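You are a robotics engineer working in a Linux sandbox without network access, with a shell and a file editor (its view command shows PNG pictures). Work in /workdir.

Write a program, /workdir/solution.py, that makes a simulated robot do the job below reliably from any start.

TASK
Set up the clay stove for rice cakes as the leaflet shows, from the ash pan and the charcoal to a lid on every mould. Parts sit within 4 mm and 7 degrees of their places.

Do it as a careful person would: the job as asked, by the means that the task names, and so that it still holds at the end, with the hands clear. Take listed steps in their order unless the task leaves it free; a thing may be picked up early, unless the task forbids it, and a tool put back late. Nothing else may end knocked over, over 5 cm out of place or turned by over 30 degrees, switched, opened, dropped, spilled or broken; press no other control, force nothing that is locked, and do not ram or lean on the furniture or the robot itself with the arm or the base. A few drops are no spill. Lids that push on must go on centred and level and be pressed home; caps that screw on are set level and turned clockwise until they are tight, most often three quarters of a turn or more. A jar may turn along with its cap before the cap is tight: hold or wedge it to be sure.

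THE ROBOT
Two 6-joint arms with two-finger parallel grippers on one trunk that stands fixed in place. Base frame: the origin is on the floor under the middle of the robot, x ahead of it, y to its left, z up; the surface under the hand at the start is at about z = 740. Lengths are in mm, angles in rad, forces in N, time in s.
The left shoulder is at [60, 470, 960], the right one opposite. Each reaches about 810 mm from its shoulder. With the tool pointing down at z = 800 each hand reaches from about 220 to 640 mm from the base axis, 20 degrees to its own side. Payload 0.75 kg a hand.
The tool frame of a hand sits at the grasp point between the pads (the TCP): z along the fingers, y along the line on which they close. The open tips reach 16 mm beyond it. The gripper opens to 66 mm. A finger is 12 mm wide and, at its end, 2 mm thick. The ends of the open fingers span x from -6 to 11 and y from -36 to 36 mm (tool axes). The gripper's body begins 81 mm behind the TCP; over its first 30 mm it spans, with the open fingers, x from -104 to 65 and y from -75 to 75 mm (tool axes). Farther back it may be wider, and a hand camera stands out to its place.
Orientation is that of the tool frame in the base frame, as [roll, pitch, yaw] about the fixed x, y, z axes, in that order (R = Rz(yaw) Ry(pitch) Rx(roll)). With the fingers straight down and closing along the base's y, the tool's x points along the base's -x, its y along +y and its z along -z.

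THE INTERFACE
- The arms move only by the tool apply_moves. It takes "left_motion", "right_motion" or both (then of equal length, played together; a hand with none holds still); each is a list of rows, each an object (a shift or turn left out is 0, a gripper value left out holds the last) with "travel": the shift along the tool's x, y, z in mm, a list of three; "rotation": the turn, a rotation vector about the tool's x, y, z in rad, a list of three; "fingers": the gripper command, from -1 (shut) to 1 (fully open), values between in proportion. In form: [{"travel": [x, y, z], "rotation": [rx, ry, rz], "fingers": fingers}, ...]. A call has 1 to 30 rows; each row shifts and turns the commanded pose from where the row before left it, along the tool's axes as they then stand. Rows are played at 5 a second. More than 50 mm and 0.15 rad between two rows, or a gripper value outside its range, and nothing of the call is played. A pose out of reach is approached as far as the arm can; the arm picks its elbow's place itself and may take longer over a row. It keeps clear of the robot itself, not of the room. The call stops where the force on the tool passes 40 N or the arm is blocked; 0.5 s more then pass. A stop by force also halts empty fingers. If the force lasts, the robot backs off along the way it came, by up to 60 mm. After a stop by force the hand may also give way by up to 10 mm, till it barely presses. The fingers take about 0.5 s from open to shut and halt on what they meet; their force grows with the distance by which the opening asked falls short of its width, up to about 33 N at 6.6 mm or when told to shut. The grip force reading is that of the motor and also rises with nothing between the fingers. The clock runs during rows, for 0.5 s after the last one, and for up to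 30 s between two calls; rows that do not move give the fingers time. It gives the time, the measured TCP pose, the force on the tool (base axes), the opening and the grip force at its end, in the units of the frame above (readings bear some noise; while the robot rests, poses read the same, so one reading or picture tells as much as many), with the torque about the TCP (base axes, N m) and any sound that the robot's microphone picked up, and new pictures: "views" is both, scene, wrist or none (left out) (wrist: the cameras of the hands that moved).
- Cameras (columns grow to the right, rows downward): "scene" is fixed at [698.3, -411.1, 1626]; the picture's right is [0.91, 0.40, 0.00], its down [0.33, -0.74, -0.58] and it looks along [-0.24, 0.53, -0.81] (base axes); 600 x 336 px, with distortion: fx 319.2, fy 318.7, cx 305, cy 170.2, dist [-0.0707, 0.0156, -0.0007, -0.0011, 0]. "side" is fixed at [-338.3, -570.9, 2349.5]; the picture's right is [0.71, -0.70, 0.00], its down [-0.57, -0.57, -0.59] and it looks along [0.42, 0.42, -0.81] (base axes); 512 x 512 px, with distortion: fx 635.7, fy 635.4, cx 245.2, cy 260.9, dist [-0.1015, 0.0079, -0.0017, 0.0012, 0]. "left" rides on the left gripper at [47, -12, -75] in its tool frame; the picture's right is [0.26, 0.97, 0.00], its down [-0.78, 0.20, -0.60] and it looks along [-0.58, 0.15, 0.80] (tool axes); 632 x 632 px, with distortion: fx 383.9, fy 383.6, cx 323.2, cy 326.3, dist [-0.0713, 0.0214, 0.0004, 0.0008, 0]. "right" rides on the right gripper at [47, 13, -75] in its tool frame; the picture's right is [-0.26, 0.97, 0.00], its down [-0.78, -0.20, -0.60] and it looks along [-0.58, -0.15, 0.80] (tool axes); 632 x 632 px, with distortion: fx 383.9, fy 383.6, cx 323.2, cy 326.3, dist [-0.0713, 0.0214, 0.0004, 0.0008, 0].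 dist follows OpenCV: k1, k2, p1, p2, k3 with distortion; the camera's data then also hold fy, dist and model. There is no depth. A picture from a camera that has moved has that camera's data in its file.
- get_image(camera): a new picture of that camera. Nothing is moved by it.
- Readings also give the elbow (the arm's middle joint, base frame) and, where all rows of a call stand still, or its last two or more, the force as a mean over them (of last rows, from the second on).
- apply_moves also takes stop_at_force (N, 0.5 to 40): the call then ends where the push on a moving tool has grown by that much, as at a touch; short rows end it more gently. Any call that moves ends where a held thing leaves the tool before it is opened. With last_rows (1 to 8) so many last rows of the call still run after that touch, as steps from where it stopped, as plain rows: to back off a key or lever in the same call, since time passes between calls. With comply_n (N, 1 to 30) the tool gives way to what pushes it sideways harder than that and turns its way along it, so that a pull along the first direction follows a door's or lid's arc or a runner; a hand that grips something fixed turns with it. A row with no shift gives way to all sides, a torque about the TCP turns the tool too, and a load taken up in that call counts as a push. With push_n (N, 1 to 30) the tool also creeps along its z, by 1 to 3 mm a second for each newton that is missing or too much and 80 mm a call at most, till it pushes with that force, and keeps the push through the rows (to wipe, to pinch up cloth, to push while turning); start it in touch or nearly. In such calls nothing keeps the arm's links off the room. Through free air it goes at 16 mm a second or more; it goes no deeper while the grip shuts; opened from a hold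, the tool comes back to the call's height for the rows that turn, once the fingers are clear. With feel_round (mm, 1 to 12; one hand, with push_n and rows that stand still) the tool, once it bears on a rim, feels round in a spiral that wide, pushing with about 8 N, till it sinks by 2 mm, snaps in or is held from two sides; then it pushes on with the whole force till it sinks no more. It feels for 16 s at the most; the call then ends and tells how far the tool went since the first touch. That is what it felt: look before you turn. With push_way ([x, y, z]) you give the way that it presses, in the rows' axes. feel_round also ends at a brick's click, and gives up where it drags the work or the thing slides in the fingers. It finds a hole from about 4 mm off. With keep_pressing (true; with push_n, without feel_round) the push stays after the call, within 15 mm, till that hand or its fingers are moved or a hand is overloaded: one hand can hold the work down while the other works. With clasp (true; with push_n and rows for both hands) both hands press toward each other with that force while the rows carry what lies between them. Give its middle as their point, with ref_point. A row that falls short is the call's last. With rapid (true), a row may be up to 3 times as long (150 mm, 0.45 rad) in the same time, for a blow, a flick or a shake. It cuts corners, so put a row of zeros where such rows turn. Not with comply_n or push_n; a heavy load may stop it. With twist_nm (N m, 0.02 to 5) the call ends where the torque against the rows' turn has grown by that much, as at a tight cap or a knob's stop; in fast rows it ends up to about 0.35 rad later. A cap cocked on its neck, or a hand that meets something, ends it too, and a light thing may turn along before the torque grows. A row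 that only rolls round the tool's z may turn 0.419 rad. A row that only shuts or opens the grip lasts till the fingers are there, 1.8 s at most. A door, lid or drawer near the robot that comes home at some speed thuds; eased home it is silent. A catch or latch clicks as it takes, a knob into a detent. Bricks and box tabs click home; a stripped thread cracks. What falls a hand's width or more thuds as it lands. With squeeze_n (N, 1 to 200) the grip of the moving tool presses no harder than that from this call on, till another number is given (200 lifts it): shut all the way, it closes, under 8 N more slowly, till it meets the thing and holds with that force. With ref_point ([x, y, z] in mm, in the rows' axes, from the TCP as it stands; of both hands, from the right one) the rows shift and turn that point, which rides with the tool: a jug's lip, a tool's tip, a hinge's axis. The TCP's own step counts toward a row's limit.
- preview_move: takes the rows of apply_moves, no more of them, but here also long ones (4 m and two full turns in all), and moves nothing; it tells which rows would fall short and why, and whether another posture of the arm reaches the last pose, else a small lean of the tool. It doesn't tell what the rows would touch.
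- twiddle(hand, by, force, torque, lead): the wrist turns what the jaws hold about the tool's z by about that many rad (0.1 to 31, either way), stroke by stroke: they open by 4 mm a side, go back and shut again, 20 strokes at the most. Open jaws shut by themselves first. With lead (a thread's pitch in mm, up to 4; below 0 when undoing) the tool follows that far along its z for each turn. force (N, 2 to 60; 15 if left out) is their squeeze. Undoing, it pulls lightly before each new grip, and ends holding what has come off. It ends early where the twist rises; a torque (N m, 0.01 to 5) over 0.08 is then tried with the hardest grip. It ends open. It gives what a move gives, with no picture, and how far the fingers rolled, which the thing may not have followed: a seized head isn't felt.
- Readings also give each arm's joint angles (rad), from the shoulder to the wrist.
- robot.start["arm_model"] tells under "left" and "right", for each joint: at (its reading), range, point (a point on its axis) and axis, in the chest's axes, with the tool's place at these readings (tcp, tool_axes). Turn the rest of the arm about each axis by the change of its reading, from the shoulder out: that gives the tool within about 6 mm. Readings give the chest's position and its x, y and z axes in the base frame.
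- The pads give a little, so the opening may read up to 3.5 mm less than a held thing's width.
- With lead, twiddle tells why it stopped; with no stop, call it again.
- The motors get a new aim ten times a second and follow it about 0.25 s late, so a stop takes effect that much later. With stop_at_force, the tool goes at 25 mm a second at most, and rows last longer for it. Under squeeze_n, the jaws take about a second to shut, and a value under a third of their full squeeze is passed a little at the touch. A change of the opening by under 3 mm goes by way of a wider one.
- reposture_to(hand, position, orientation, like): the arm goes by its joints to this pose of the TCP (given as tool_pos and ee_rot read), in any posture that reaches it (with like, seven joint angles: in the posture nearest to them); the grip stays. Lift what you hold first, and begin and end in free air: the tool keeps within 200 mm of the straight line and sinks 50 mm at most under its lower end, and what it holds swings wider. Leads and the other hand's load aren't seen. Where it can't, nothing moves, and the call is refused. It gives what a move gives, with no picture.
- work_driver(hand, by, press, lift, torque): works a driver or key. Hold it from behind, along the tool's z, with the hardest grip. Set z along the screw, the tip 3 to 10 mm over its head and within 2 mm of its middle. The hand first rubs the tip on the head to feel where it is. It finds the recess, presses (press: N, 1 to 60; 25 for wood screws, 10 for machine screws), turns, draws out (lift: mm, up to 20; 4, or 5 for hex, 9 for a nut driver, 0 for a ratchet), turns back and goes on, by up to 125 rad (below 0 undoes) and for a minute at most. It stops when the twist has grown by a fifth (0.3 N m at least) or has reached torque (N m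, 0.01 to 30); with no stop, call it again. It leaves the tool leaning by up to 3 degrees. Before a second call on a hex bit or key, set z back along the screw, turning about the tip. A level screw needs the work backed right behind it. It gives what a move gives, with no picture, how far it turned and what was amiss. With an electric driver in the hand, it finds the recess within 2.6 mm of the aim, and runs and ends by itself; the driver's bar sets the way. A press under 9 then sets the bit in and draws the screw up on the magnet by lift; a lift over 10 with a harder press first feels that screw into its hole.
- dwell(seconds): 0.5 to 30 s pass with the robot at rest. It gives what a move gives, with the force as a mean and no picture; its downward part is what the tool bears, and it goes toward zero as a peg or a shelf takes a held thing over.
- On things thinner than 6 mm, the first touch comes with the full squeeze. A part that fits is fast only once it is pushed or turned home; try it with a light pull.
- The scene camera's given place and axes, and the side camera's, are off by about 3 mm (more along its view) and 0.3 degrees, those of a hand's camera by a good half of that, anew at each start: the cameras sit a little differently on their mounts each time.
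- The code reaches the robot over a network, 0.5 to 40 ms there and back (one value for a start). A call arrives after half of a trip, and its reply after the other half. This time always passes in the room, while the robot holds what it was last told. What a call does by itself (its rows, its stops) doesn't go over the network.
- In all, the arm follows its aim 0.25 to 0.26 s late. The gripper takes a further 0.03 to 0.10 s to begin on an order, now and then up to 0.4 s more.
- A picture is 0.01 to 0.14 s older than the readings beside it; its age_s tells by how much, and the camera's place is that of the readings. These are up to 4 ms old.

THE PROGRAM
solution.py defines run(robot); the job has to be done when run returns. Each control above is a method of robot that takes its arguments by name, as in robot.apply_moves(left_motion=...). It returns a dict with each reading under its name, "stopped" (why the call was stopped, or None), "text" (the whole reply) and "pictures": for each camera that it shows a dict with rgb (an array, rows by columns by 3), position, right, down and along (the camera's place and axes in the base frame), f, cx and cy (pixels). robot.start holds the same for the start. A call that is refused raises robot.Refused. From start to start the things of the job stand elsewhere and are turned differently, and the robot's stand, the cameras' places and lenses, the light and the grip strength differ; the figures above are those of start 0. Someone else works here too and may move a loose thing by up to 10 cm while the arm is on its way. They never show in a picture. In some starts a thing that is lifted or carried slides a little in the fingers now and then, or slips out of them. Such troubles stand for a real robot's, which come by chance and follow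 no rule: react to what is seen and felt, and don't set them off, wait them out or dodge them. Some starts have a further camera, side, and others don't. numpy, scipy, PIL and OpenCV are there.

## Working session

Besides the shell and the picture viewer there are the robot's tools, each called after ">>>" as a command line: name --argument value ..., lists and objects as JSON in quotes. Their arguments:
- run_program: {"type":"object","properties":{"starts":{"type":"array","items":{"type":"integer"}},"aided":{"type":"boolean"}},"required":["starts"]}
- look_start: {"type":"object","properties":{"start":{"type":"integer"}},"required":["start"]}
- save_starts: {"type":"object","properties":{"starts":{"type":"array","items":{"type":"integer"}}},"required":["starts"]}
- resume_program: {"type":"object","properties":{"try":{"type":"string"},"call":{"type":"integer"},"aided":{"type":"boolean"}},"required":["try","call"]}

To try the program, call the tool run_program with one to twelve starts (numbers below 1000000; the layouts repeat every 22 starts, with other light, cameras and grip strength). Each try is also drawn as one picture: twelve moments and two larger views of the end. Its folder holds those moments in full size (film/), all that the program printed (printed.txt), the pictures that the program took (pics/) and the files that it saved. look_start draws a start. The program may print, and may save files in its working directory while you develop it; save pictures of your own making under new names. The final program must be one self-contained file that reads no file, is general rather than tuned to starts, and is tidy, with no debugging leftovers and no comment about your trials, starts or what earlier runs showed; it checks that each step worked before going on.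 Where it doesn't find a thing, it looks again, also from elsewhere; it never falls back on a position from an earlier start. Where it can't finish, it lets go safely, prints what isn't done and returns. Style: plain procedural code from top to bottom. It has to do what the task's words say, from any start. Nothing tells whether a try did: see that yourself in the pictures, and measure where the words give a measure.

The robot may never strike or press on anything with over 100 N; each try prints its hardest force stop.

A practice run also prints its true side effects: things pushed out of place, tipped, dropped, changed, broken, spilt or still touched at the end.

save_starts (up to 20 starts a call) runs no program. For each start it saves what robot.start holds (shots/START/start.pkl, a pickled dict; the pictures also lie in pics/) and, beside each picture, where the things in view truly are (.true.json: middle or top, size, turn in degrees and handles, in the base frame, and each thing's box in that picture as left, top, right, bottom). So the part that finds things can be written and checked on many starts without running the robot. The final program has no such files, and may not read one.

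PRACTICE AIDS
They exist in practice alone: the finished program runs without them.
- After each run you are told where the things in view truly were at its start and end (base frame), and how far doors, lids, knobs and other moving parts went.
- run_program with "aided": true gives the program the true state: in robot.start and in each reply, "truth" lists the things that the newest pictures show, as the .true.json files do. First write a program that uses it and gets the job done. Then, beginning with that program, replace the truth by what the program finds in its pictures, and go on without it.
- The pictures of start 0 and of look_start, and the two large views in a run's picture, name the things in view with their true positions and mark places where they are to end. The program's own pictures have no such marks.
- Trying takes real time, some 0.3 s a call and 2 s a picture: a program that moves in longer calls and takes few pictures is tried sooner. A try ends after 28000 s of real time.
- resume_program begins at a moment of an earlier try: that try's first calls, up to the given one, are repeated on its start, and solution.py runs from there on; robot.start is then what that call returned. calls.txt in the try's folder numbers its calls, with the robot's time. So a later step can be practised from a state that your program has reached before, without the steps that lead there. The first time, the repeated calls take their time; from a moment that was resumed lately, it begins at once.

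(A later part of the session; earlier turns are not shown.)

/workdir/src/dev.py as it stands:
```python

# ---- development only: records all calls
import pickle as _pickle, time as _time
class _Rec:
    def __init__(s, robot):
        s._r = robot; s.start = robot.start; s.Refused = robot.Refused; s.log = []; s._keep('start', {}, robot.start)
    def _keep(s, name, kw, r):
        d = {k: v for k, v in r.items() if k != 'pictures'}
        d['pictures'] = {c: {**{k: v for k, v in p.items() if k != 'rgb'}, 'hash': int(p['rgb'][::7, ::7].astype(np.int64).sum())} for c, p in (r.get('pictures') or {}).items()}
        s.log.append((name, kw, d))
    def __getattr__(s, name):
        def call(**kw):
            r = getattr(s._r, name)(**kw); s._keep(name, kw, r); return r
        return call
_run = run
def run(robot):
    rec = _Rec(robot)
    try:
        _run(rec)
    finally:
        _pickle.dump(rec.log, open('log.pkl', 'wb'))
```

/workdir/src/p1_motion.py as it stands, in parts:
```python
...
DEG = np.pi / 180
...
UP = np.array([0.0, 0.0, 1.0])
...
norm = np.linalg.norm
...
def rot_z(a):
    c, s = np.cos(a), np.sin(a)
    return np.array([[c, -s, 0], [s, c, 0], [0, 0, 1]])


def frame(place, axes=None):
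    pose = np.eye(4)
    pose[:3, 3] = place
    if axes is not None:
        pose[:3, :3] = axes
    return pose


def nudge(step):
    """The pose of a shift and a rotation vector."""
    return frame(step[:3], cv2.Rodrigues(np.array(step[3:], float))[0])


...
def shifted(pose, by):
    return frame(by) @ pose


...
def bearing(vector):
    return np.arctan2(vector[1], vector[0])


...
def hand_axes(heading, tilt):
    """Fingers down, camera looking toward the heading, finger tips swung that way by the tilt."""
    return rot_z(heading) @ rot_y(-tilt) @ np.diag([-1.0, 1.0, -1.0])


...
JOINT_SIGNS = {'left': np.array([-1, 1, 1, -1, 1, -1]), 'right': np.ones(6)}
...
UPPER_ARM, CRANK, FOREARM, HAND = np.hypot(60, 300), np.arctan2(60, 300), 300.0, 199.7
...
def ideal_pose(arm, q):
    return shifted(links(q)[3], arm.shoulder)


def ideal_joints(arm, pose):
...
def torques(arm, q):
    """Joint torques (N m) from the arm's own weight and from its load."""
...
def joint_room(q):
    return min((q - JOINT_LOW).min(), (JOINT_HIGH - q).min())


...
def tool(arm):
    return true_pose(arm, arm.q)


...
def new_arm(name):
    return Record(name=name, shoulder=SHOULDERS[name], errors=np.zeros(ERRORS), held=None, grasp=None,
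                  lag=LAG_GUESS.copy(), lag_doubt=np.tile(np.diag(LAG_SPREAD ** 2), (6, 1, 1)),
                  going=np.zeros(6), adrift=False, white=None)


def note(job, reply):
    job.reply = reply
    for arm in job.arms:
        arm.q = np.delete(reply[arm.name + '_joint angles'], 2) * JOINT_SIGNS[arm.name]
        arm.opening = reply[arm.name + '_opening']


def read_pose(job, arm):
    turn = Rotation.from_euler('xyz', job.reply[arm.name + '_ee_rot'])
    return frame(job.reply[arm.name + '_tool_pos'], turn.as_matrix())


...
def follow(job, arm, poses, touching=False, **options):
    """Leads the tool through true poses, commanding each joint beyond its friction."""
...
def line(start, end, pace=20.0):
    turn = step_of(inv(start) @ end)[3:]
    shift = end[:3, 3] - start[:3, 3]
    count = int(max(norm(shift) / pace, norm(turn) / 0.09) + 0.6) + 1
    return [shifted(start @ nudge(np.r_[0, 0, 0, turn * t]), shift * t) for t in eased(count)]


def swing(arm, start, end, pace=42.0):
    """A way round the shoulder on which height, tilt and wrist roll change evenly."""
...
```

>>> run_program --starts '[0,1]'

```text
start 0: the program crashed; ended at 5 s after 3 calls; force stops 0; side effects: none; picture: runs/007_start0/film.png
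truly, at the start (base frame, mm): clay stove middle [486.0, 277.0, 800.0], turned -85.0 degrees; ash pan middle [273.0, 493.0, 756.0], turned -6.0 degrees; charcoal basket middle [261.0, 692.0, 768.0], turned 138.0 degrees; mould plate middle [491.0, 609.0, 745.0], turned -77.0 degrees; clay mould middle [270.0, 266.0, 751.0], turned -61.0 degrees; mould lid middle [258.0, -22.0, 757.0], turned -52.0 degrees; clay mould middle [278.0, -109.0, 751.0], turned -95.0 degrees; mould lid middle [260.0, 166.0, 757.0], turned -103.0 degrees; clay mould middle [346.0, -4.0, 751.0], turned -86.0 degrees; mould lid middle [399.0, -139.0, 757.0], turned -101.0 degrees; clay mould middle [360.0, 84.0, 751.0], turned -92.0 degrees; mould lid middle [313.0, -196.0, 757.0], turned -81.0 degrees; clay mould middle [479.0, -47.0, 751.0], turned -42.0 degrees; mould lid middle [514.0, 69.0, 757.0], turned -90.0 degrees; clay mould middle [635.0, -81.0, 751.0], turned -171.0 degrees; mould lid middle [529.0, -198.0, 757.0], turned 41.0 degrees
truly, at the end (base frame, mm): clay stove middle [486.0, 277.0, 800.0], turned -85.0 degrees; ash pan middle [273.0, 493.0, 756.0], turned -6.0 degrees; charcoal basket middle [261.0, 692.0, 768.0], turned 138.0 degrees; mould plate middle [491.0, 609.0, 745.0], turned -77.0 degrees; clay mould middle [270.0, 266.0, 751.0], turned -61.0 degrees; mould lid middle [258.0, -22.0, 757.0], turned -52.0 degrees; clay mould middle [278.0, -109.0, 751.0], turned -95.0 degrees; mould lid middle [260.0, 166.0, 757.0], turned -103.0 degrees; clay mould middle [346.0, -4.0, 751.0], turned -86.0 degrees; mould lid middle [399.0, -139.0, 757.0], turned -101.0 degrees; clay mould middle [360.0, 84.0, 751.0], turned -92.0 degrees; mould lid middle [313.0, -196.0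, 757.0], turned -81.0 degrees; clay mould middle [479.0, -47.0, 751.0], turned -42.0 degrees; mould lid middle [514.0, 69.0, 757.0], turned -90.0 degrees; clay mould middle [635.0, -81.0, 751.0], turned -171.0 degrees; mould lid middle [529.0, -198.0, 757.0], turned 41.0 degrees
right True [ 300. -480. 1060.] [-2.1 -1.4  0.2] [-0.94 -0.34  0.23  0.69  0.19 -0.94] 0.56 3.4
left True [ 361.  484. 1064.] [-1.2  1.1  0.5] [ 0.28 -0.27  0.21 -0.08 -0.01  0.5 ] 0.31 5.3
Traceback (most recent call last):
  File "solution.py", line 351, in run
    _run(rec)
    ~~~~^^^^^
  File "solution.py", line 331, in run
    note(job, robot.get_image(camera=arm.name))
    ~~~~^^^^^^^^^^^^^^^^^^^^^^^^^^^^^^^^^^^^^^^
  File "solution.py", line 199, in note
    arm.q = np.delete(reply[arm.name + '_joint angles'], 2) * JOINT_SIGNS[arm.name]
                      ~~~~~^^^^^^^^^^^^^^^^^^^^^^^^^^^^
KeyError: 'left_joint angles'

start 1: the program crashed; ended at 6 s after 3 calls; force stops 0; side effects: none; picture: runs/007_start1/film.png
truly, at the start (base frame, mm): clay stove middle [467.0, 16.0, 800.0], turned 92.0 degrees; ash pan middle [272.0, 227.0, 756.0], turned 1.0 degrees; charcoal basket middle [269.0, 510.0, 768.0], turned -78.0 degrees; mould plate middle [494.0, 368.0, 745.0], turned 74.0 degrees; clay mould middle [242.0, -152.0, 751.0], turned 28.0 degrees; mould lid middle [260.0, -241.0, 757.0], turned -179.0 degrees; clay mould middle [271.0, -360.0, 751.0], turned -8.0 degrees; mould lid middle [444.0, -186.0, 757.0], turned 7.0 degrees; clay mould middle [340.0, -161.0, 751.0], turned 90.0 degrees; mould lid middle [318.0, -509.0, 757.0], turned 25.0 degrees; clay mould middle [453.0, -284.0, 751.0], turned 127.0 degrees; mould lid middle [541.0, -458.0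, 757.0], turned 80.0 degrees; clay mould middle [716.0, -219.0, 751.0], turned 87.0 degrees; mould lid middle [531.0, -180.0, 757.0], turned -98.0 degrees; clay mould middle [627.0, -269.0, 751.0], turned -101.0 degrees; mould lid middle [450.0, -383.0, 757.0], turned -31.0 degrees
truly, at the end (base frame, mm): clay stove middle [467.0, 16.0, 800.0], turned 92.0 degrees; ash pan middle [272.0, 227.0, 756.0], turned 1.0 degrees; charcoal basket middle [269.0, 510.0, 768.0], turned -78.0 degrees; mould plate middle [494.0, 368.0, 745.0], turned 74.0 degrees; clay mould middle [242.0, -152.0, 751.0], turned 28.0 degrees; mould lid middle [260.0, -241.0, 757.0], turned -179.0 degrees; clay mould middle [271.0, -360.0, 751.0], turned -8.0 degrees; mould lid middle [444.0, -186.0, 757.0], turned 7.0 degrees; clay mould middle [340.0, -161.0, 751.0], turned 90.0 degrees; mould lid middle [318.0, -509.0, 757.0], turned 25.0 degrees; clay mould middle [453.0, -284.0, 751.0], turned 127.0 degrees; mould lid middle [541.0, -458.0, 757.0], turned 80.0 degrees; clay mould middle [716.0, -219.0, 751.0], turned 87.0 degrees; mould lid middle [531.0, -180.0, 757.0], turned -98.0 degrees; clay mould middle [627.0, -269.0, 751.0], turned -101.0 degrees; mould lid middle [450.0, -383.0, 757.0], turned -31.0 degrees
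right True [ 300. -480. 1060.] [ 0.6 -0.3 -0.6] [-0.31  0.06  0.06  0.29 -0.21 -0.42] 0.56 2.2
left True [ 361.  484. 1064.] [-1.5  2.4 -2.1] [ 0.97 -0.04  0.49 -0.77 -0.12  0.9 ] 0.31 6.1
Traceback (most recent call last):
  File "solution.py", line 351, in run
    _run(rec)
    ~~~~^^^^^
  File "solution.py", line 331, in run
    note(job, robot.get_image(camera=arm.name))
    ~~~~^^^^^^^^^^^^^^^^^^^^^^^^^^^^^^^^^^^^^^^
  File "solution.py", line 199, in note
    arm.q = np.delete(reply[arm.name + '_joint angles'], 2) * JOINT_SIGNS[arm.name]
                      ~~~~~^^^^^^^^^^^^^^^^^^^^^^^^^^^^
KeyError: 'left_joint angles'
```

```bash
cd /workdir; ls runs
```

```text
003_start0
004_start1
005_start0
006_start0
007_start0
007_start1
```

```bash
cd /workdir; sed -i "s/note(job, robot.get_image(camera=arm.name))/note(job, robot.apply_moves(**{arm.name + '_motion': [{}]}, views='wrist')); assert arm.name in job.reply['pictures']/" tmp/survey_test.py; sed -i "s/        print(arm.name, ok, .*/        if not ok or miss(arm, T) > 4: print(arm.name, ok, np.round(T[:3, 3]), np.round(tool(arm)[:3, 3] - T[:3, 3], 1), job.reply['stopped'])/" tmp/survey_test.py; cat src/p1_motion.py tmp/survey_test.py src/dev.py > solution.py
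```

```text
(no output)
```

>>> run_program --starts '[0,1,6,12]' --aided true

```text
start 0: the program ran to its end; ended at 51 s after 25 calls; force stops 0; side effects: none; picture: runs/008_start0/film.png
truly, at the start (base frame, mm): clay stove middle [486.0, 277.0, 800.0], turned -85.0 degrees; ash pan middle [273.0, 493.0, 756.0], turned -6.0 degrees; charcoal basket middle [261.0, 692.0, 768.0], turned 138.0 degrees; mould plate middle [491.0, 609.0, 745.0], turned -77.0 degrees; clay mould middle [270.0, 266.0, 751.0], turned -61.0 degrees; mould lid middle [258.0, -22.0, 757.0], turned -52.0 degrees; clay mould middle [278.0, -109.0, 751.0], turned -95.0 degrees; mould lid middle [260.0, 166.0, 757.0], turned -103.0 degrees; clay mould middle [346.0, -4.0, 751.0], turned -86.0 degrees; mould lid middle [399.0, -139.0, 757.0], turned -101.0 degrees; clay mould middle [360.0, 84.0, 751.0], turned -92.0 degrees; mould lid middle [313.0, -196.0, 757.0], turned -81.0 degrees; clay mould middle [479.0, -47.0, 751.0], turned -42.0 degrees; mould lid middle [514.0, 69.0, 757.0], turned -90.0 degrees; clay mould middle [635.0, -81.0, 751.0], turned -171.0 degrees; mould lid middle [529.0, -198.0, 757.0], turned 41.0 degrees
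truly, at the end (base frame, mm): clay stove middle [486.0, 277.0, 800.0], turned -85.0 degrees; ash pan middle [273.0, 493.0, 756.0], turned -6.0 degrees; charcoal basket middle [261.0, 692.0, 768.0], turned 138.0 degrees; mould plate middle [491.0, 609.0, 745.0], turned -77.0 degrees; clay mould middle [270.0, 266.0, 751.0], turned -61.0 degrees; mould lid middle [258.0, -22.0, 757.0], turned -52.0 degrees; clay mould middle [278.0, -109.0, 751.0], turned -95.0 degrees; mould lid middle [260.0, 166.0, 757.0], turned -103.0 degrees; clay mould middle [346.0, -4.0, 751.0], turned -86.0 degrees; mould lid middle [399.0, -139.0, 757.0], turned -101.0 degrees; clay mould middle [360.0, 84.0, 751.0], turned -92.0 degrees; mould lid middle [313.0, -196.0, 757.0], turned -81.0 degrees; clay mould middle [479.0, -47.0, 751.0], turned -42.0 degrees; mould lid middle [514.0, 69.0, 757.0], turned -90.0 degrees; clay mould middle [635.0, -81.0, 751.0], turned -171.0 degrees; mould lid middle [529.0, -198.0, 757.0], turned 41.0 degrees
left True [ 414.  789. 1065.] [ 1.8 -0.8 -6.9] None
left True [ 522.  263. 1059.] [0.1 2.5 4.6] None
left True [ 330.  620. 1060.] [ 0.8 -2.9 -5.1] None
right True [ 513. -388. 1065.] [ 2.9  3.1 -3. ] None
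right True [ 386. -114. 1065.] [-1.2 -1.2  8.3] None

start 1: the program ran to its end; ended at 52 s after 25 calls; force stops 0; side effects: none; picture: runs/008_start1/film.png
truly, at the start (base frame, mm): clay stove middle [467.0, 16.0, 800.0], turned 92.0 degrees; ash pan middle [272.0, 227.0, 756.0], turned 1.0 degrees; charcoal basket middle [269.0, 510.0, 768.0], turned -78.0 degrees; mould plate middle [494.0, 368.0, 745.0], turned 74.0 degrees; clay mould middle [242.0, -152.0, 751.0], turned 28.0 degrees; mould lid middle [260.0, -241.0, 757.0], turned -179.0 degrees; clay mould middle [271.0, -360.0, 751.0], turned -8.0 degrees; mould lid middle [444.0, -186.0, 757.0], turned 7.0 degrees; clay mould middle [340.0, -161.0, 751.0], turned 90.0 degrees; mould lid middle [318.0, -509.0, 757.0], turned 25.0 degrees; clay mould middle [453.0, -284.0, 751.0], turned 127.0 degrees; mould lid middle [541.0, -458.0, 757.0], turned 80.0 degrees; clay mould middle [716.0, -219.0, 751.0], turned 87.0 degrees; mould lid middle [531.0, -180.0, 757.0], turned -98.0 degrees; clay mould middle [627.0, -269.0, 751.0], turned -101.0 degrees; mould lid middle [450.0, -383.0, 757.0], turned -31.0 degrees
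truly, at the end (base frame, mm): clay stove middle [467.0, 16.0, 800.0], turned 92.0 degrees; ash pan middle [272.0, 227.0, 756.0], turned 1.0 degrees; charcoal basket middle [269.0, 510.0, 768.0], turned -78.0 degrees; mould plate middle [494.0, 368.0, 745.0], turned 74.0 degrees; clay mould middle [242.0, -152.0, 751.0], turned 28.0 degrees; mould lid middle [260.0, -241.0, 757.0], turned -179.0 degrees; clay mould middle [271.0, -360.0, 751.0], turned -8.0 degrees; mould lid middle [444.0, -186.0, 757.0], turned 7.0 degrees; clay mould middle [340.0, -161.0, 751.0], turned 90.0 degrees; mould lid middle [318.0, -509.0, 757.0], turned 25.0 degrees; clay mould middle [453.0, -284.0, 751.0], turned 127.0 degrees; mould lid middle [541.0, -458.0, 757.0], turned 80.0 degrees; clay mould middle [716.0, -219.0, 751.0], turned 87.0 degrees; mould lid middle [531.0, -180.0, 757.0], turned -98.0 degrees; clay mould middle [627.0, -269.0, 751.0], turned -101.0 degrees; mould lid middle [450.0, -383.0, 757.0], turned -31.0 degrees
left True [ 414.  789. 1065.] [  2.9  -2.9 -11.8] None
left True [ 519.  542. 1065.] [1.6 0.2 4.8] None
left True [ 522.  263. 1059.] [-2.   0.  11.7] None
left True [ 330.  620. 1060.] [ 0.2  1.2 -7.6] None
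right True [ 386. -114. 1065.] [-0.6 -2.   7.8] None

start 6: the program ran to its end; ended at 51 s after 25 calls; force stops 0; side effects: none; picture: runs/008_start6/film.png
truly, at the start (base frame, mm): clay stove middle [457.0, 249.0, 800.0], turned 179.0 degrees; ash pan middle [260.0, 439.0, 756.0], turned 5.0 degrees; charcoal basket middle [274.0, 726.0, 768.0], turned 97.0 degrees; mould plate middle [480.0, 598.0, 745.0], turned -82.0 degrees; clay mould middle [270.0, 173.0, 751.0], turned 98.0 degrees; mould lid middle [271.0, -255.0, 757.0], turned -73.0 degrees; clay mould middle [487.0, -224.0, 751.0], turned 168.0 degrees; mould lid middle [356.0, 32.0, 757.0], turned 128.0 degrees; clay mould middle [265.0, -115.0, 751.0], turned 127.0 degrees; mould lid middle [355.0, -79.0, 757.0], turned -86.0 degrees; clay mould middle [256.0, 15.0, 751.0], turned -152.0 degrees; mould lid middle [467.0, -15.0, 757.0], turned -89.0 degrees; clay mould middle [475.0, -105.0, 751.0], turned 32.0 degrees; mould lid middle [574.0, 67.0, 757.0], turned -84.0 degrees; clay mould middle [611.0, -22.0, 751.0], turned 6.0 degrees; mould lid middle [577.0, -194.0, 757.0], turned 60.0 degrees
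truly, at the end (base frame, mm): clay stove middle [457.0, 249.0, 800.0], turned 179.0 degrees; ash pan middle [260.0, 439.0, 756.0], turned 5.0 degrees; charcoal basket middle [274.0, 726.0, 768.0], turned 97.0 degrees; mould plate middle [480.0, 598.0, 745.0], turned -82.0 degrees; clay mould middle [270.0, 173.0, 751.0], turned 98.0 degrees; mould lid middle [271.0, -255.0, 757.0], turned -73.0 degrees; clay mould middle [487.0, -224.0, 751.0], turned 168.0 degrees; mould lid middle [356.0, 32.0, 757.0], turned 128.0 degrees; clay mould middle [265.0, -115.0, 751.0], turned 127.0 degrees; mould lid middle [355.0, -79.0, 757.0], turned -86.0 degrees; clay mould middle [256.0, 15.0, 751.0], turned -152.0 degrees; mould lid middle [467.0, -15.0, 757.0], turned -89.0 degrees; clay mould middle [475.0, -105.0, 751.0], turned 32.0 degrees; mould lid middle [574.0, 67.0, 757.0], turned -84.0 degrees; clay mould middle [611.0, -22.0, 751.0], turned 6.0 degrees; mould lid middle [577.0, -194.0, 757.0], turned 60.0 degrees
left True [ 414.  789. 1065.] [  4.4  -1.7 -10.8] None
left True [ 522.  263. 1059.] [0.9 0.4 6.2] None
left True [ 330.  620. 1060.] [ 0.  -1.4 -6.6] None
right True [ 361. -314. 1064.] [-2.5  3.9  3. ] None
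right True [ 513. -388. 1065.] [-0.3  5.1 -3.6] None
right True [ 386. -114. 1065.] [-1.3 -0.1 10.1] None

start 12: the program ran to its end; ended at 51 s after 25 calls; force stops 0; side effects: none; picture: runs/008_start12/film.png
truly, at the start (base frame, mm): clay stove middle [476.0, 307.0, 800.0], turned -88.0 degrees; ash pan middle [281.0, 325.0, 756.0], turned 176.0 degrees; charcoal basket middle [337.0, 806.0, 768.0], turned 6.0 degrees; mould plate middle [430.0, 594.0, 745.0], turned -180.0 degrees; clay mould middle [257.0, 173.0, 751.0], turned 173.0 degrees; mould lid middle [262.0, 31.0, 757.0], turned -92.0 degrees; clay mould middle [602.0, -83.0, 751.0], turned -17.0 degrees; mould lid middle [357.0, 120.0, 757.0], turned -90.0 degrees; clay mould middle [256.0, -211.0, 751.0], turned 79.0 degrees; mould lid middle [395.0, -245.0, 757.0], turned -20.0 degrees; clay mould middle [433.0, 125.0, 751.0], turned -89.0 degrees; mould lid middle [349.0, 22.0, 757.0], turned -56.0 degrees; clay mould middle [445.0, -3.0, 751.0], turned 115.0 degrees; mould lid middle [533.0, 116.0, 757.0], turned -87.0 degrees; clay mould middle [702.0, 239.0, 751.0], turned -27.0 degrees; mould lid middle [575.0, 35.0, 757.0], turned -16.0 degrees
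truly, at the end (base frame, mm): clay stove middle [476.0, 307.0, 800.0], turned -88.0 degrees; ash pan middle [281.0, 325.0, 756.0], turned 176.0 degrees; charcoal basket middle [337.0, 806.0, 768.0], turned 6.0 degrees; mould plate middle [430.0, 594.0, 745.0], turned -180.0 degrees; clay mould middle [257.0, 173.0, 751.0], turned 173.0 degrees; mould lid middle [262.0, 31.0, 757.0], turned -92.0 degrees; clay mould middle [602.0, -83.0, 751.0], turned -17.0 degrees; mould lid middle [357.0, 120.0, 757.0], turned -90.0 degrees; clay mould middle [256.0, -211.0, 751.0], turned 79.0 degrees; mould lid middle [395.0, -245.0, 757.0], turned -20.0 degrees; clay mould middle [433.0, 125.0, 751.0], turned -89.0 degrees; mould lid middle [349.0, 22.0, 757.0], turned -56.0 degrees; clay mould middle [445.0, -3.0, 751.0], turned 115.0 degrees; mould lid middle [533.0, 116.0, 757.0], turned -87.0 degrees; clay mould middle [702.0, 239.0, 751.0], turned -27.0 degrees; mould lid middle [575.0, 35.0, 757.0], turned -16.0 degrees
left True [ 414.  789. 1065.] [ 0.2  0.5 -7.3] None
left True [ 522.  263. 1059.] [1.1 1.7 8.2] None
left True [ 330.  620. 1060.] [-0.5 -1.4 -7.2] None
right True [ 513. -388. 1065.] [ 0.6  3.2 -3.9] None
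right True [ 386. -114. 1065.] [-2.8 -0.  12.6] None
```

```bash
cd /workdir; ls runs runs/008_start0 runs/008_start0/pics
```

```text
runs:
003_start0
004_start1
005_start0
006_start0
007_start0
007_start1
008_start0
008_start1
008_start12
008_start6

runs/008_start0:
calls.txt
film
film.png
log.pkl
pics
printed.txt
solution.py

runs/008_start0/pics:
000_left.json
000_left.png
000_right.json
000_right.png
000_scene.json
000_scene.png
000_side.json
000_side.png
004_left.json
004_left.png
006_left.json
006_left.png
009_left.json
009_left.png
011_left.json
011_left.png
014_left.json
014_left.png
016_left.json
016_left.png
020_right.json
020_right.png
023_right.json
023_right.png
025_right.json
025_right.png
028_right.json
028_right.png
031_right.json
031_right.png
```

```bash
cd /workdir; cat > tmp/ld.py <<'E'
import pickle, glob, os, numpy as np, cv2
from PIL import Image
def load(run, pics=True):
    log = pickle.load(open(f'/workdir/runs/{run}/log.pkl', 'rb'))
    if pics:
        H = {}
        for f in glob.glob(f'/workdir/runs/{run}/pics/*.png'):
            if f.endswith(('left.png', 'right.png', 'scene.png', 'side.png')):
                a = np.array(Image.open(f).convert('RGB')); H[int(a[::7, ::7].astype(np.int64).sum())] = (a, f)
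        for _, _, r in log:
            for c, p in r['pictures'].items():
                if p['hash'] in H: p['rgb'], p['file'] = H[p['hash']]
    return log
def montage(ims, cols=3, size=520, out='/workdir/tmp/m.png'):
    ims = [cv2.resize(i, (size, int(size * i.shape[0] / i.shape[1])), interpolation=cv2.INTER_AREA if i.shape[1] > size else cv2.INTER_CUBIC) for i in ims]
    h = max(i.shape[0] for i in ims); ims = [np.pad(i, ((0, h - i.shape[0]), (0, 0), (0, 0))) for i in ims]
    while len(ims) % cols: ims.append(np.zeros_like(ims[0]))
    Image.fromarray(np.vstack([np.hstack(ims[i:i + cols]) for i in range(0, len(ims), cols)]).astype(np.uint8)).save(out)
E
python -c "
import sys; sys.path.insert(0,'tmp')
from ld import *
log=load('008_start0')
ims=[p['rgb'][::-1,::-1].copy() for n,k,r in log[1:] for c,p in r['pictures'].items()]
print(len(ims), [p['age_s'] for n,k,r in log[1:] for c,p in r['pictures'].items()]); montage(ims,4,440)
print(log[3][2].keys()); print(log[3][2]['truth'][:2]); print(log[3][2]['text'])
"
```

```text
11 [0.038, 0.037, 0.037, 0.037, 0.034, 0.031, 0.022, 0.044, 0.045, 0.044, 0.033]
dict_keys(['stopped', 'text', 'clock', 'left_tool_pos', 'left_ee_rot', 'left_force', 'left_mean force', 'left_wrist_torque', 'left_opening', 'left_grip_force', 'left_joint angles', 'left_elbow', 'right_tool_pos', 'right_ee_rot', 'right_force', 'right_mean force', 'right_wrist_torque', 'right_opening', 'right_grip_force', 'right_joint angles', 'right_elbow', "left joints allow a turn about the tool's z of", 'chest position', 'chest axes', 'truth', 'pictures'])
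[{'name': 'clay stove', 'centre': [486.0, 277.0, 800.0], 'size': [253.0, 253.0, 121.0], 'yaw': -85.0, 'tilt': 0, 'foot_top_z': [740.0, 861.0]}, {'name': 'ash pan', 'centre': [273.0, 493.0, 756.0], 'size': [84.0, 155.0, 32.0], 'yaw': -6.0, 'tilt': 0, 'foot_top_z': [740.0, 772.0]}]
clock: 6.1
left_tool_pos: [358.2, 485.2, 1064.7]
left_ee_rot: [-3.136, -0.266, 3.138]
left_force: [-2.4, -0.8, 0.5]
left_mean force: [-0.47, -0.76, 1.53]
left_wrist_torque: [0.09, -0.34, 0.03]
left_opening: 66.1
left_grip_force: 0.0
left_joint angles: [-0.045, -0.028, 0.0, 1.613, -0.009, 1.822, -0.051]
left_elbow: [113.5, 471.5, 1261.4]
right_tool_pos: [297.1, -481.5, 1059.2]
right_ee_rot: [3.129, -0.002, -3.141]
right_force: [6.4, 1.3, 2.3]
right_mean force: [6.95, 0.3, 2.37]
right_wrist_torque: [-0.07, -0.22, -0.04]
right_opening: 65.6
right_grip_force: 0.0
right_joint angles: [-0.059, -0.4, 0.0, 1.972, 0.012, 1.573, -0.059]
right_elbow: [-3.9, -465.2, 1258.2]
left joints allow a turn about the tool's z of: [2.967, -2.967]
chest position: [0.2, 0.0, 959.9]
chest axes: [[1.0, 0.0, 0.0], [0.0, 1.0, 0.0], [0.0, 0.0, 1.0]]
```

View /workdir/tmp/m.png

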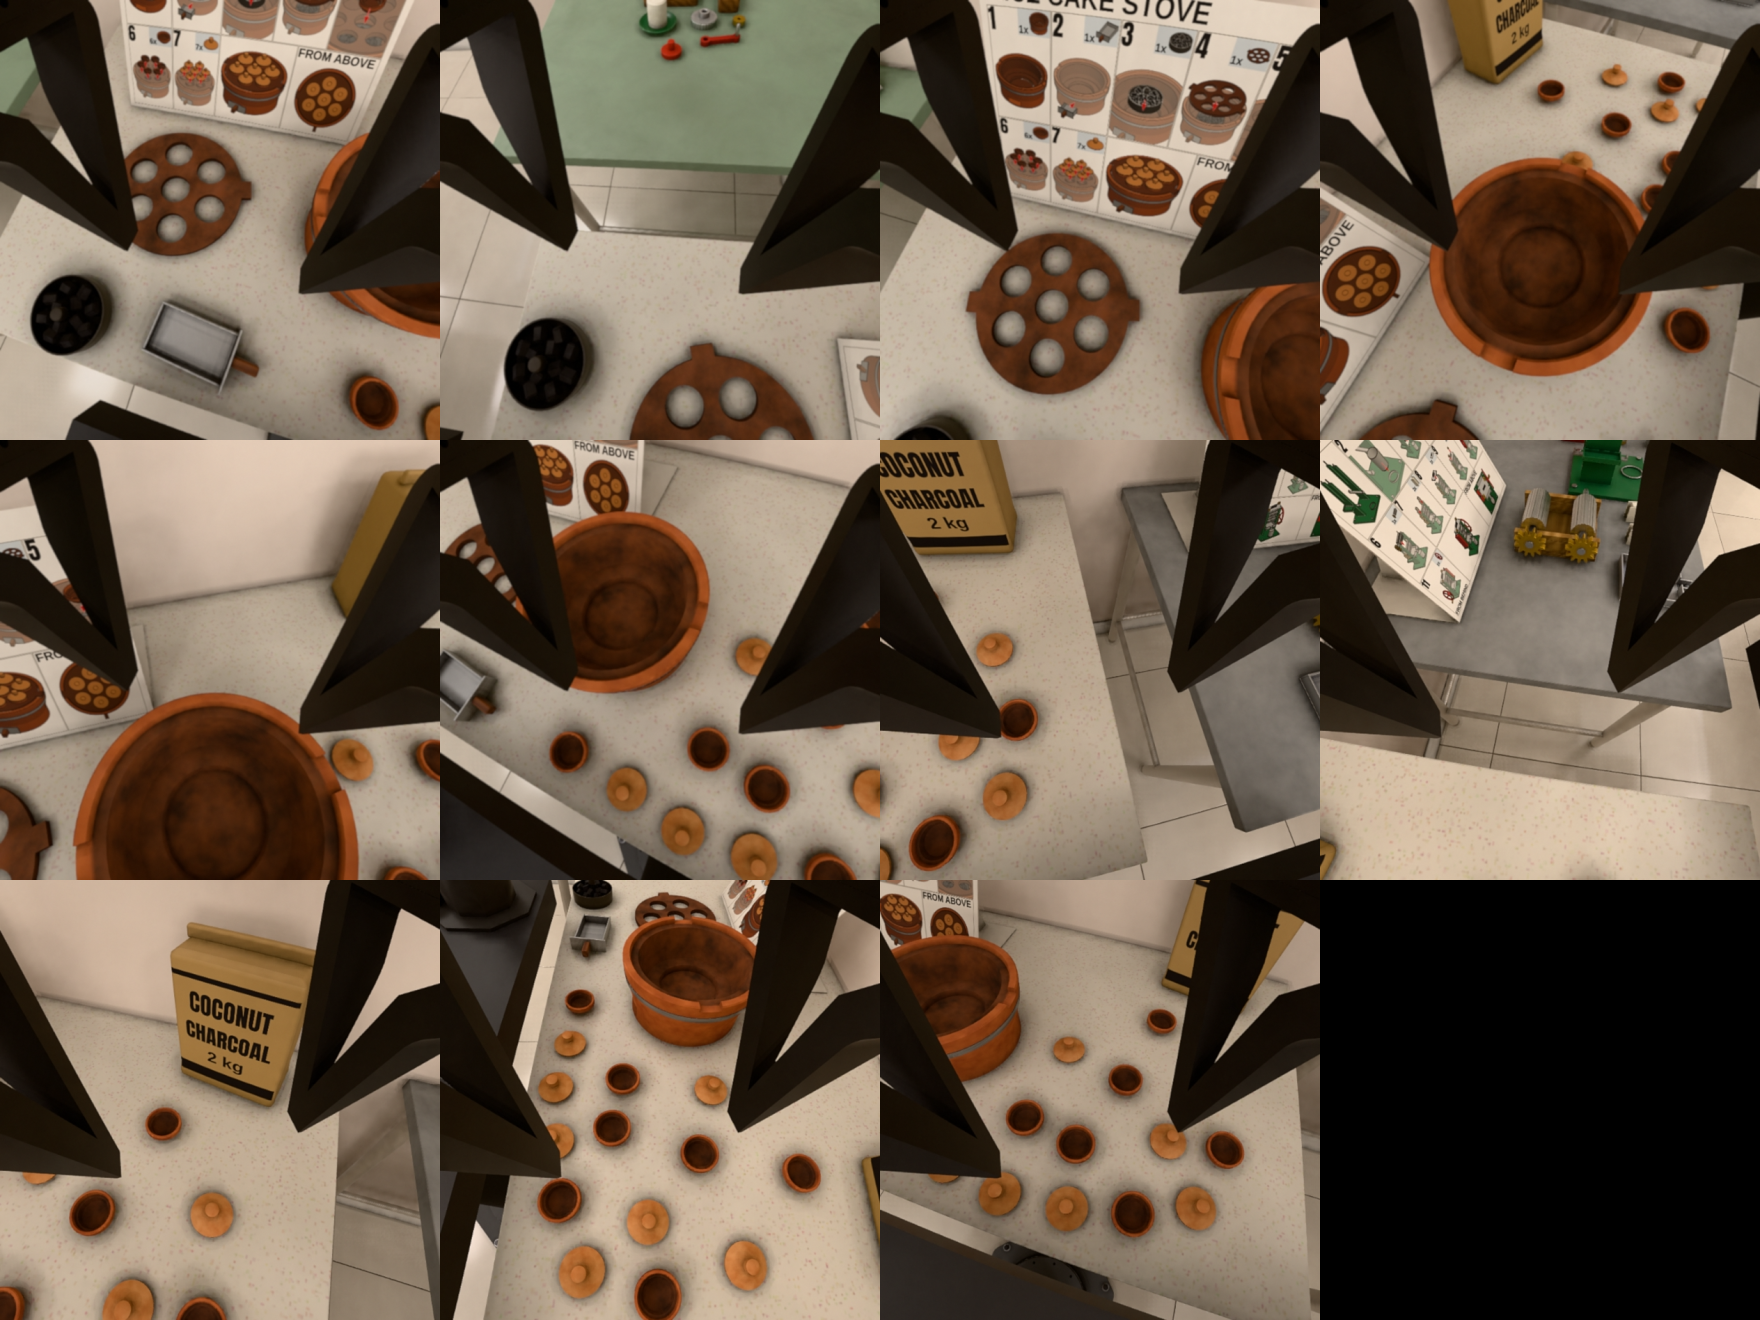

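```bash
cd /workdir; python - <<'E'
import json,glob,numpy as np,pickle
for s in range(22):
    T={}
    for f in glob.glob(f'shots/{s}/pics/*.true.json')+glob.glob(f'shots/{s}/*.true.json'):
        d=json.load(open(f)); d=d if isinstance(d,list) else d.get('things',d)
        for t in d: T[(t['name'],tuple(t['centre']))]=t
    T=list(T.values()); g=lambda n:[t for t in T if t['name']==n]
    st=g('clay stove')[0]; c=np.array(st['centre'][:2]); sm=np.array([t['centre'][:2] for t in g('clay mould')+g('mould lid')])
    dl=np.linalg.norm(sm-[60,470],axis=1); dr=np.linalg.norm(sm-[60,-470],axis=1); ds=np.linalg.norm(sm-c,axis=1)
    f=lambda n:(lambda t:(*map(int,t['centre'][:2]),int(t['yaw'])))(g(n)[0]) if g(n) else None
    print(s,f('clay stove'),'dL',int(np.linalg.norm(c-[60,470])),'pan',f('ash pan'),'plate',f('mould plate'),'bask',f('charcoal basket')[:2] if g('charcoal basket') else None,'relay',(dl>670).sum(),'far',int(np.minimum(dl,dr).max()),'nearst',int(ds.min()),'minx',int(sm[:,0].min()),st['foot_top_z'][0])
E
python - <<'E'
import sys; sys.path.insert(0,'/workdir/tmp')
from ld import *
log=pickle.load(open('/workdir/runs/005_start0/log.pkl','rb'))
ims=[p['rgb'][::-1,::-1].copy() for r in log for c,p in (r.get('pictures') or {}).items() if c=='left']
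print(len(ims)); montage(ims[-4:],4,440)
E
```

```text
0 (486, 277, -85) dL 467 pan (273, 493, -6) plate (491, 609, -77) bask (261, 692) relay 4 far 694 nearst 209 minx 258 740.0
1 (467, 16, 92) dL 609 pan (272, 227, 1) plate (494, 368, 74) bask (269, 510) relay 11 far 702 nearst 203 minx 242 740.0
2 (492, 214, -95) dL 502 pan (280, 388, 6) plate (516, 522, -88) bask (299, 718) relay 6 far 738 nearst 199 minx 239 740.0
3 (484, 375, 87) dL 434 pan (293, 634, 8) plate (483, 667, -88) bask (279, 886) relay 3 far 703 nearst 203 minx 266 740.0
4 (473, 170, -87) dL 510 pan (292, 444, -1) plate (496, 447, -90) bask (327, 664) relay 7 far 671 nearst 192 minx 202 740.0
5 (537, 385, -90) dL 484 pan (359, 624, 17) plate (562, 714, 87) bask (366, 860) relay 5 far 694 nearst 208 minx 290 740.0
6 (457, 249, 179) dL 454 pan (260, 439, 5) plate (480, 598, -82) bask (274, 726) relay 5 far 710 nearst 201 minx 256 740.0
7 (499, 285, -90) dL 476 pan (260, 596, 3) plate (472, 689, 89) bask (279, 810) relay 4 far 735 nearst 217 minx 244 740.0
8 (467, 349, -92) dL 424 pan (261, 509, 10) plate (486, 700, -106) bask (252, 721) relay 4 far 719 nearst 190 minx 255 740.0
9 (490, 314, -87) dL 457 pan (294, 614, 2) plate (485, 600, -96) bask (294, 822) relay 4 far 738 nearst 197 minx 235 740.0
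10 (492, 320, -91) dL 457 pan (277, 556, -25) plate (488, 611, -91) bask (289, 733) relay 6 far 707 nearst 202 minx 256 740.0
11 (466, 166, -86) dL 507 pan (270, 444, 11) plate (498, 471, -86) bask (281, 624) relay 8 far 722 nearst 201 minx 271 740.0
12 (476, 307, -88) dL 446 pan (281, 325, 176) plate (430, 594, -180) bask (337, 806) relay 5 far 682 nearst 187 minx 256 740.0
13 (468, 268, -88) dL 455 pan (289, 505, 0) plate (481, 597, -86) bask (267, 712) relay 5 far 726 nearst 185 minx 252 740.0
14 (455, 295, -90) dL 432 pan (290, 570, -16) plate (506, 622, -93) bask (281, 783) relay 3 far 694 nearst 188 minx 253 740.0
15 (487, 246, -91) dL 482 pan (286, 442, -167) plate (502, 583, -97) bask (288, 706) relay 4 far 722 nearst 182 minx 235 740.0
16 (441, 281, -86) dL 425 pan (243, 478, 1) plate (487, 577, -93) bask (284, 706) relay 4 far 666 nearst 201 minx 248 740.0
17 (481, 348, -88) dL 438 pan (272, 505, -12) plate (496, 688, 89) bask (298, 726) relay 3 far 707 nearst 218 minx 249 740.0
18 (554, 141, -90) dL 593 pan (316, 418, -4) plate (532, 449, 176) bask (383, 660) relay 9 far 700 nearst 175 minx 301 740.0
19 (495, 219, -94) dL 502 pan (317, 455, 9) plate (504, 542, -91) bask (288, 648) relay 6 far 659 nearst 200 minx 260 740.0
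20 (474, 229, -86) dL 479 pan (259, 434, -19) plate (489, 546, -92) bask (279, 622) relay 7 far 729 nearst 195 minx 262 740.0
21 (436, 341, -90) dL 397 pan (239, 452, 180) plate (480, 610, -90) bask (308, 822) relay 3 far 692 nearst 195 minx 247 740.0
45
```

View /workdir/tmp/m.png

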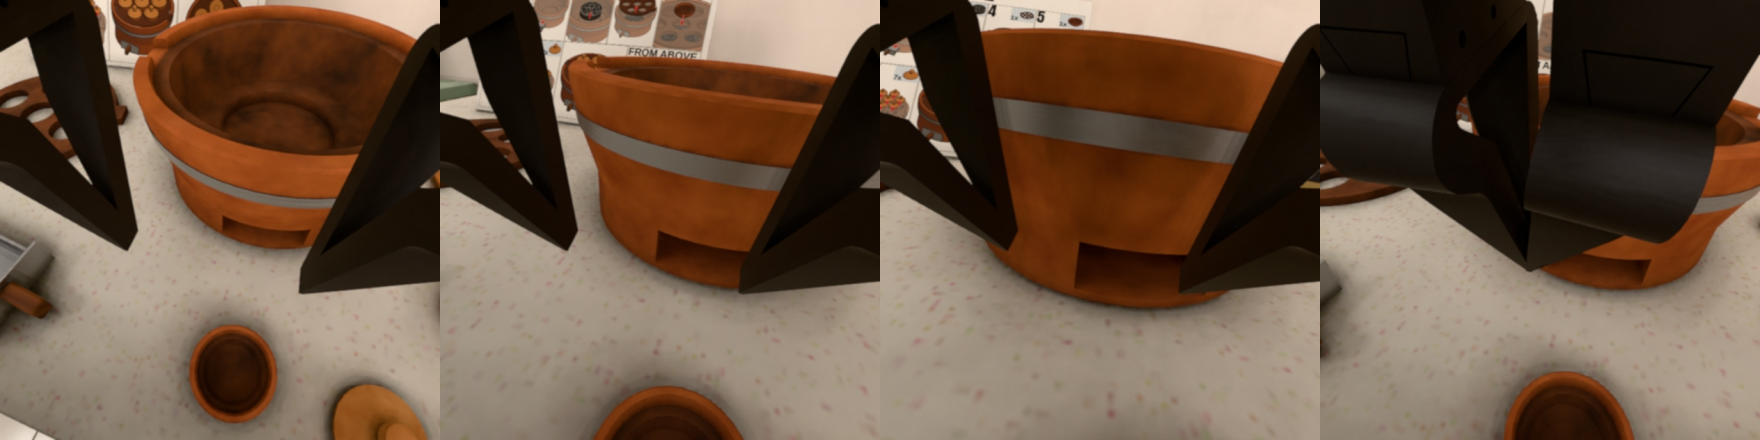

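```bash
cd /workdir; cat > tmp/lag.py <<'E'
import sys; sys.path.insert(0,'tmp'); sys.path.insert(0,'src')
from ld import *
from p1_motion import *
np.set_printoptions(precision=2,suppress=True,linewidth=190)
def trace(run):
    log=load(run,False); job=Record(arms=[new_arm('left'),new_arm('right')]); note(job,log[0][2]); C={a.name:read_pose(job,a) for a in job.arms}; out=[]
    for n,k,r in log[1:]:
        q0={a.name:a.q.copy() for a in job.arms}
        if 'left_joint angles' not in r: continue
        note(job,r)
        for a in job.arms:
            rows=k.get(a.name+'_motion')
            if rows is None: continue
            path=[ideal_joints(a,C[a.name])]
            for w in rows:
                C[a.name]=C[a.name]@nudge(np.r_[w.get('travel',[0,0,0]),w.get('rotation',[0,0,0])]); path.append(ideal_joints(a,C[a.name]))
            out.append(Record(arm=a.name,path=np.array(path),q0=q0[a.name],q=a.q.copy(),tq=torques(a,a.q)[0],k=k,r=r))
    return out
if __name__=='__main__':
  for run in ('008_start1',):
    T=trace(run)
    for t,u in zip(T,T[1:]+T[:1]):
        if len(t.path)>2:
            print(t.arm[0],'dq',np.round((t.q-t.q0)/DEG).astype(int),'last',(t.path[-1]-t.path[-3])/DEG,'lag',(t.path[-1]-t.q)/DEG,'creep',(u.q-t.q)[:3]/DEG if len(u.path)==2 else '',t.tq[1:3])
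E
python tmp/lag.py
```

```text
r dq [-30 -25  31   0  -7 -30] last [-5.96 -4.81  5.32 -0.   -0.51 -5.94] lag [ 0.11 -0.84  0.47 -0.34 -0.19  0.12] creep  [2.23 3.4 ]
l dq [ 60 -43  59   0  -1  60] last [ 5.06 -2.93  3.03  0.13  1.21  5.06] lag [-0.77 -1.33  0.13  1.    0.52 -0.88] creep [ 0.11 -0.06  0.11] [4.27 3.22]
l dq [ 41  36 -52  -7  10 -42] last [  4.75   5.9  -10.15  -0.86   3.4   -5.18] lag [-0.65 -0.29 -1.77  1.4   0.71 -0.7 ] creep [0. 0. 0.] [7.52 3.16]
l dq [-36  -1  -2   9   4  46] last [-4.18 -0.14  0.    1.12  0.25  5.48] lag [-1.02 -1.99 -0.89  1.48  0.68  0.07] creep [ 0.    0.   -0.11] [7.4  3.12]
l dq [-31 -18  29   7 -17  51] last [-3.56 -1.58  2.57  0.79 -1.57  5.69] lag [-0.98 -1.1  -0.16  1.1   0.28 -0.42] creep [-0.11  0.    0.  ] [6.09 3.3 ]
l dq [ -2  17 -29  -9   6 -53] last [-0.16  3.95 -6.54 -1.58  1.81 -9.48] lag [-0.71  0.87 -0.79  0.91  0.44 -0.81] creep [ 0.    0.29 -0.52] [7.49 3.25]
l dq [-16   2   1 -16  11 -63] last [ -3.18   0.16   0.97  -3.64   1.42 -12.67] lag [-0.32  0.82  0.18  0.02  0.41 -0.49] creep [0. 0. 0.] [7.48 3.11]
l dq [ 70 -44  62  16 -29  67] last [ 5.31 -2.8   3.08  1.1  -1.15  4.55] lag [-1.18 -1.83 -0.09  1.73  0.04 -1.25] creep  [3.68 3.38]
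r dq [ 27  28 -29   6  15  28] last [ 4.71  5.01 -5.96  1.07  3.4   5.07] lag [ 0.13  0.71 -0.72  0.27  0.31  0.33] creep [ 0.    0.11 -0.23] [4.9  3.23]
r dq [-18  19 -27   4  -3  53] last [-2.28  2.58 -3.96  0.47 -0.    6.76] lag [-0.11  0.18 -0.05 -0.14 -0.51  0.17] creep [ 0.    0.   -0.11] [6.71 3.28]
r dq [ 25  11 -19 -11   5 -76] last [ 2.46  1.28 -2.16 -1.03  0.61 -7.67] lag [ 0.17 -0.06  0.44 -0.1  -0.33 -0.35] creep [ 0.11  0.29 -0.52] [7.6  3.25]
r dq [ 19  -2   1  -8   6 -54] last [ 2.43 -0.21  0.18 -1.    0.63 -6.82] lag [ 0.12 -1.96  0.6   0.24 -0.23  0.11] creep [0.11 0.   0.  ] [7.38 3.15]
r dq [11  1  0 14  2 87] last [ 1.42 -0.    0.16  1.84 -0.   10.94] lag [-0.07 -0.32  0.47  0.83 -0.16  0.34] creep [0.  0.  0.4] [7.47 3.15]
r dq [-65 -57  73  -4 -25 -37] last [-5.23 -4.    3.42 -0.38  0.   -2.81] lag [ 0.34 -0.83  0.61 -0.75 -0.23  0.39] creep  [2.23 3.4 ]
```

```bash
cd /workdir; cat > tmp/lag_test.py <<'E'
def resync(job, arm, q):
    pose = ideal_pose(arm, q)
    note(job, job.robot.reposture_to(hand=arm.name, position=pose[:3, 3].tolist(), orientation=Rotation.from_matrix(pose[:3, :3]).as_euler('xyz').tolist(),
                                     like=np.insert(q * JOINT_SIGNS[arm.name], 2, 0).tolist()))
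    arm.command = q.copy()
    print('resync', np.round((q - arm.q) / DEG, 2), job.reply['clock'], job.reply['stopped'], [l for l in job.reply['text'].split('\n') if ':' not in l or l.startswith(('note', 'stop'))])
def run(robot):
    job = Record(robot=robot, arms=[new_arm('left'), new_arm('right')])
    note(job, robot.start); L, R = job.arms
    rng = np.random.default_rng(1); E = []
    for arm in (R, L):
        resync(job, arm, arm.q.copy())
        for i in range(24):
            while True:
                p = np.array([rng.uniform(260, 560), rng.uniform(-450, -50) if arm is R else rng.uniform(100, 700), 900])
                if arm is R or abs(p[1] - 277) > 230 or rng.random() < 0.3:
                    p[2] = 830 if arm is R or abs(p[1] - 277) > 230 else 900
                    T = frame(p, hand_axes(bearing(p - arm.shoulder) + rng.uniform(-.6, .6), rng.choice([0, 0, 15, 30]) * DEG))
                    if np.hypot(*(p - T[:3, 2] * HAND - arm.shoulder)[:2]) < 540 and joint_room(ideal_joints(arm, shifted(T, UP * 100))) > .1: break
            follow(job, arm, swing(arm, tool(arm), shifted(T, UP * (980 - p[2]))))
            follow(job, arm, line(tool(arm), shifted(T, UP * 60), 30)); e0 = tool(arm)[:3, 3] - p - UP * 60
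            follow(job, arm, line(shifted(T, UP * 60), T, [20, 10, 5][i % 3])); e1 = tool(arm)[:3, 3] - p
            note(job, robot.apply_moves(**{arm.name + '_motion': [{}]})); e2 = tool(arm)[:3, 3] - p
            follow(job, arm, [T]); e3 = tool(arm)[:3, 3] - p
            follow(job, arm, [T]); e4 = tool(arm)[:3, 3] - p
            Rz = rot_z(-arm.q[0]); E.append([Rz @ e for e in (e0, e1, e2, e3, e4)])
            follow(job, arm, line(T, shifted(T, UP * (980 - p[2])), 30))
        print(np.round(arm.lag / DEG, 2).tolist())
        follow(job, arm, swing(arm, tool(arm), frame([300, arm.shoulder[1], 1060], hand_axes(0, 0))))
    E = np.array(E)
    for k in range(3): print(k, np.round(np.sqrt((E[k::3] ** 2).mean(0)), 1).tolist(), np.round(E[k::3].mean(0), 1).tolist())
E
cat src/p1_motion.py tmp/lag_test.py src/dev.py > solution.py
```

```text
(no output)
```

>>> run_program --starts '[0]' --aided true

```text
start 0: the program ran to its end; ended at 476 s after 340 calls; force stops 0; side effects: none; picture: runs/009_start0/film.png
truly, at the start (base frame, mm): clay stove middle [486.0, 277.0, 800.0], turned -85.0 degrees; ash pan middle [273.0, 493.0, 756.0], turned -6.0 degrees; charcoal basket middle [261.0, 692.0, 768.0], turned 138.0 degrees; mould plate middle [491.0, 609.0, 745.0], turned -77.0 degrees; clay mould middle [270.0, 266.0, 751.0], turned -61.0 degrees; mould lid middle [258.0, -22.0, 757.0], turned -52.0 degrees; clay mould middle [278.0, -109.0, 751.0], turned -95.0 degrees; mould lid middle [260.0, 166.0, 757.0], turned -103.0 degrees; clay mould middle [346.0, -4.0, 751.0], turned -86.0 degrees; mould lid middle [399.0, -139.0, 757.0], turned -101.0 degrees; clay mould middle [360.0, 84.0, 751.0], turned -92.0 degrees;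 mould lid middle [313.0, -196.0, 757.0], turned -81.0 degrees; clay mould middle [479.0, -47.0, 751.0], turned -42.0 degrees; mould lid middle [514.0, 69.0, 757.0], turned -90.0 degrees; clay mould middle [635.0, -81.0, 751.0], turned -171.0 degrees; mould lid middle [529.0, -198.0, 757.0], turned 41.0 degrees
truly, at the end (base frame, mm): clay stove middle [486.0, 277.0, 800.0], turned -85.0 degrees; ash pan middle [272.0, 418.0, 756.0], turned -7.0 degrees; charcoal basket middle [261.0, 692.0, 768.0], turned 138.0 degrees; mould plate middle [491.0, 609.0, 745.0], turned -77.0 degrees; clay mould middle [270.0, 266.0, 751.0], turned -61.0 degrees; mould lid middle [258.0, -22.0, 757.0], turned -52.0 degrees; clay mould middle [278.0, -109.0, 751.0], turned -95.0 degrees; mould lid middle [260.0, 166.0, 757.0], turned -103.0 degrees; clay mould middle [346.0, -4.0, 751.0], turned -86.0 degrees; mould lid middle [399.0, -139.0, 757.0], turned -101.0 degrees; clay mould middle [360.0, 84.0, 751.0], turned -92.0 degrees; mould lid middle [313.0, -196.0, 757.0], turned -81.0 degrees; clay mould middle [479.0, -47.0, 751.0], turned -42.0 degrees; mould lid middle [514.0, 69.0, 757.0], turned -90.0 degrees; clay mould middle [635.0, -81.0, 751.0], turned -171.0 degrees; mould lid middle [529.0, -198.0, 757.0], turned 41.0 degrees
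resync [ 0.   -0.29  0.   -0.11  0.    0.  ] 0.8 None []
[[0.03, 0.14, 0.0, 0.0, 0.0], [-0.22, 0.45, -0.18, 0.08, -0.9], [0.05, 0.31, -0.08, 0.08, -0.9], [-0.26, 0.19, -0.37, 0.0, -1.5], [-0.01, 0.38, -0.17, -0.03, -1.5], [0.23, 0.32, 0.0, 0.0, 0.0]]
resync [0. 0. 0. 0. 0. 0.] 240.5 None []
[[0.05, 0.15, 0.0, 0.0, 0.0], [-0.43, 0.49, -0.17, 0.1, -0.9], [0.45, 0.34, -0.14, 0.07, -0.9], [-0.21, 0.15, -0.32, 0.03, -1.5], [-0.32, 0.46, 0.05, 0.03, -1.5], [0.29, 0.32, 0.0, 0.0, 0.0]]
0 [[1.1, 1.2, 1.9], [0.7, 0.6, 0.9], [1.0, 0.6, 0.8], [1.0, 1.0, 0.7], [0.9, 0.8, 0.9]] [[0.4, 0.4, 0.4], [0.0, -0.1, 0.6], [-0.1, -0.2, 0.1], [-0.1, -0.5, -0.3], [-0.0, -0.0, -0.3]]
1 [[1.0, 1.2, 1.2], [0.8, 1.6, 0.5], [0.8, 1.6, 0.9], [1.0, 1.0, 1.0], [0.9, 1.0, 0.8]] [[-0.5, 0.2, -0.3], [-0.0, -0.1, -0.0], [-0.2, -0.3, -0.6], [-0.5, -0.1, -0.3], [-0.2, 0.0, -0.2]]
2 [[0.9, 0.8, 0.9], [0.8, 1.2, 0.8], [0.8, 1.2, 0.7], [1.1, 0.5, 0.9], [0.9, 0.8, 1.1]] [[0.1, -0.3, 0.5], [0.4, 0.0, 0.3], [0.3, 0.0, -0.0], [-0.3, -0.2, -0.3], [-0.3, -0.0, -0.4]]
```

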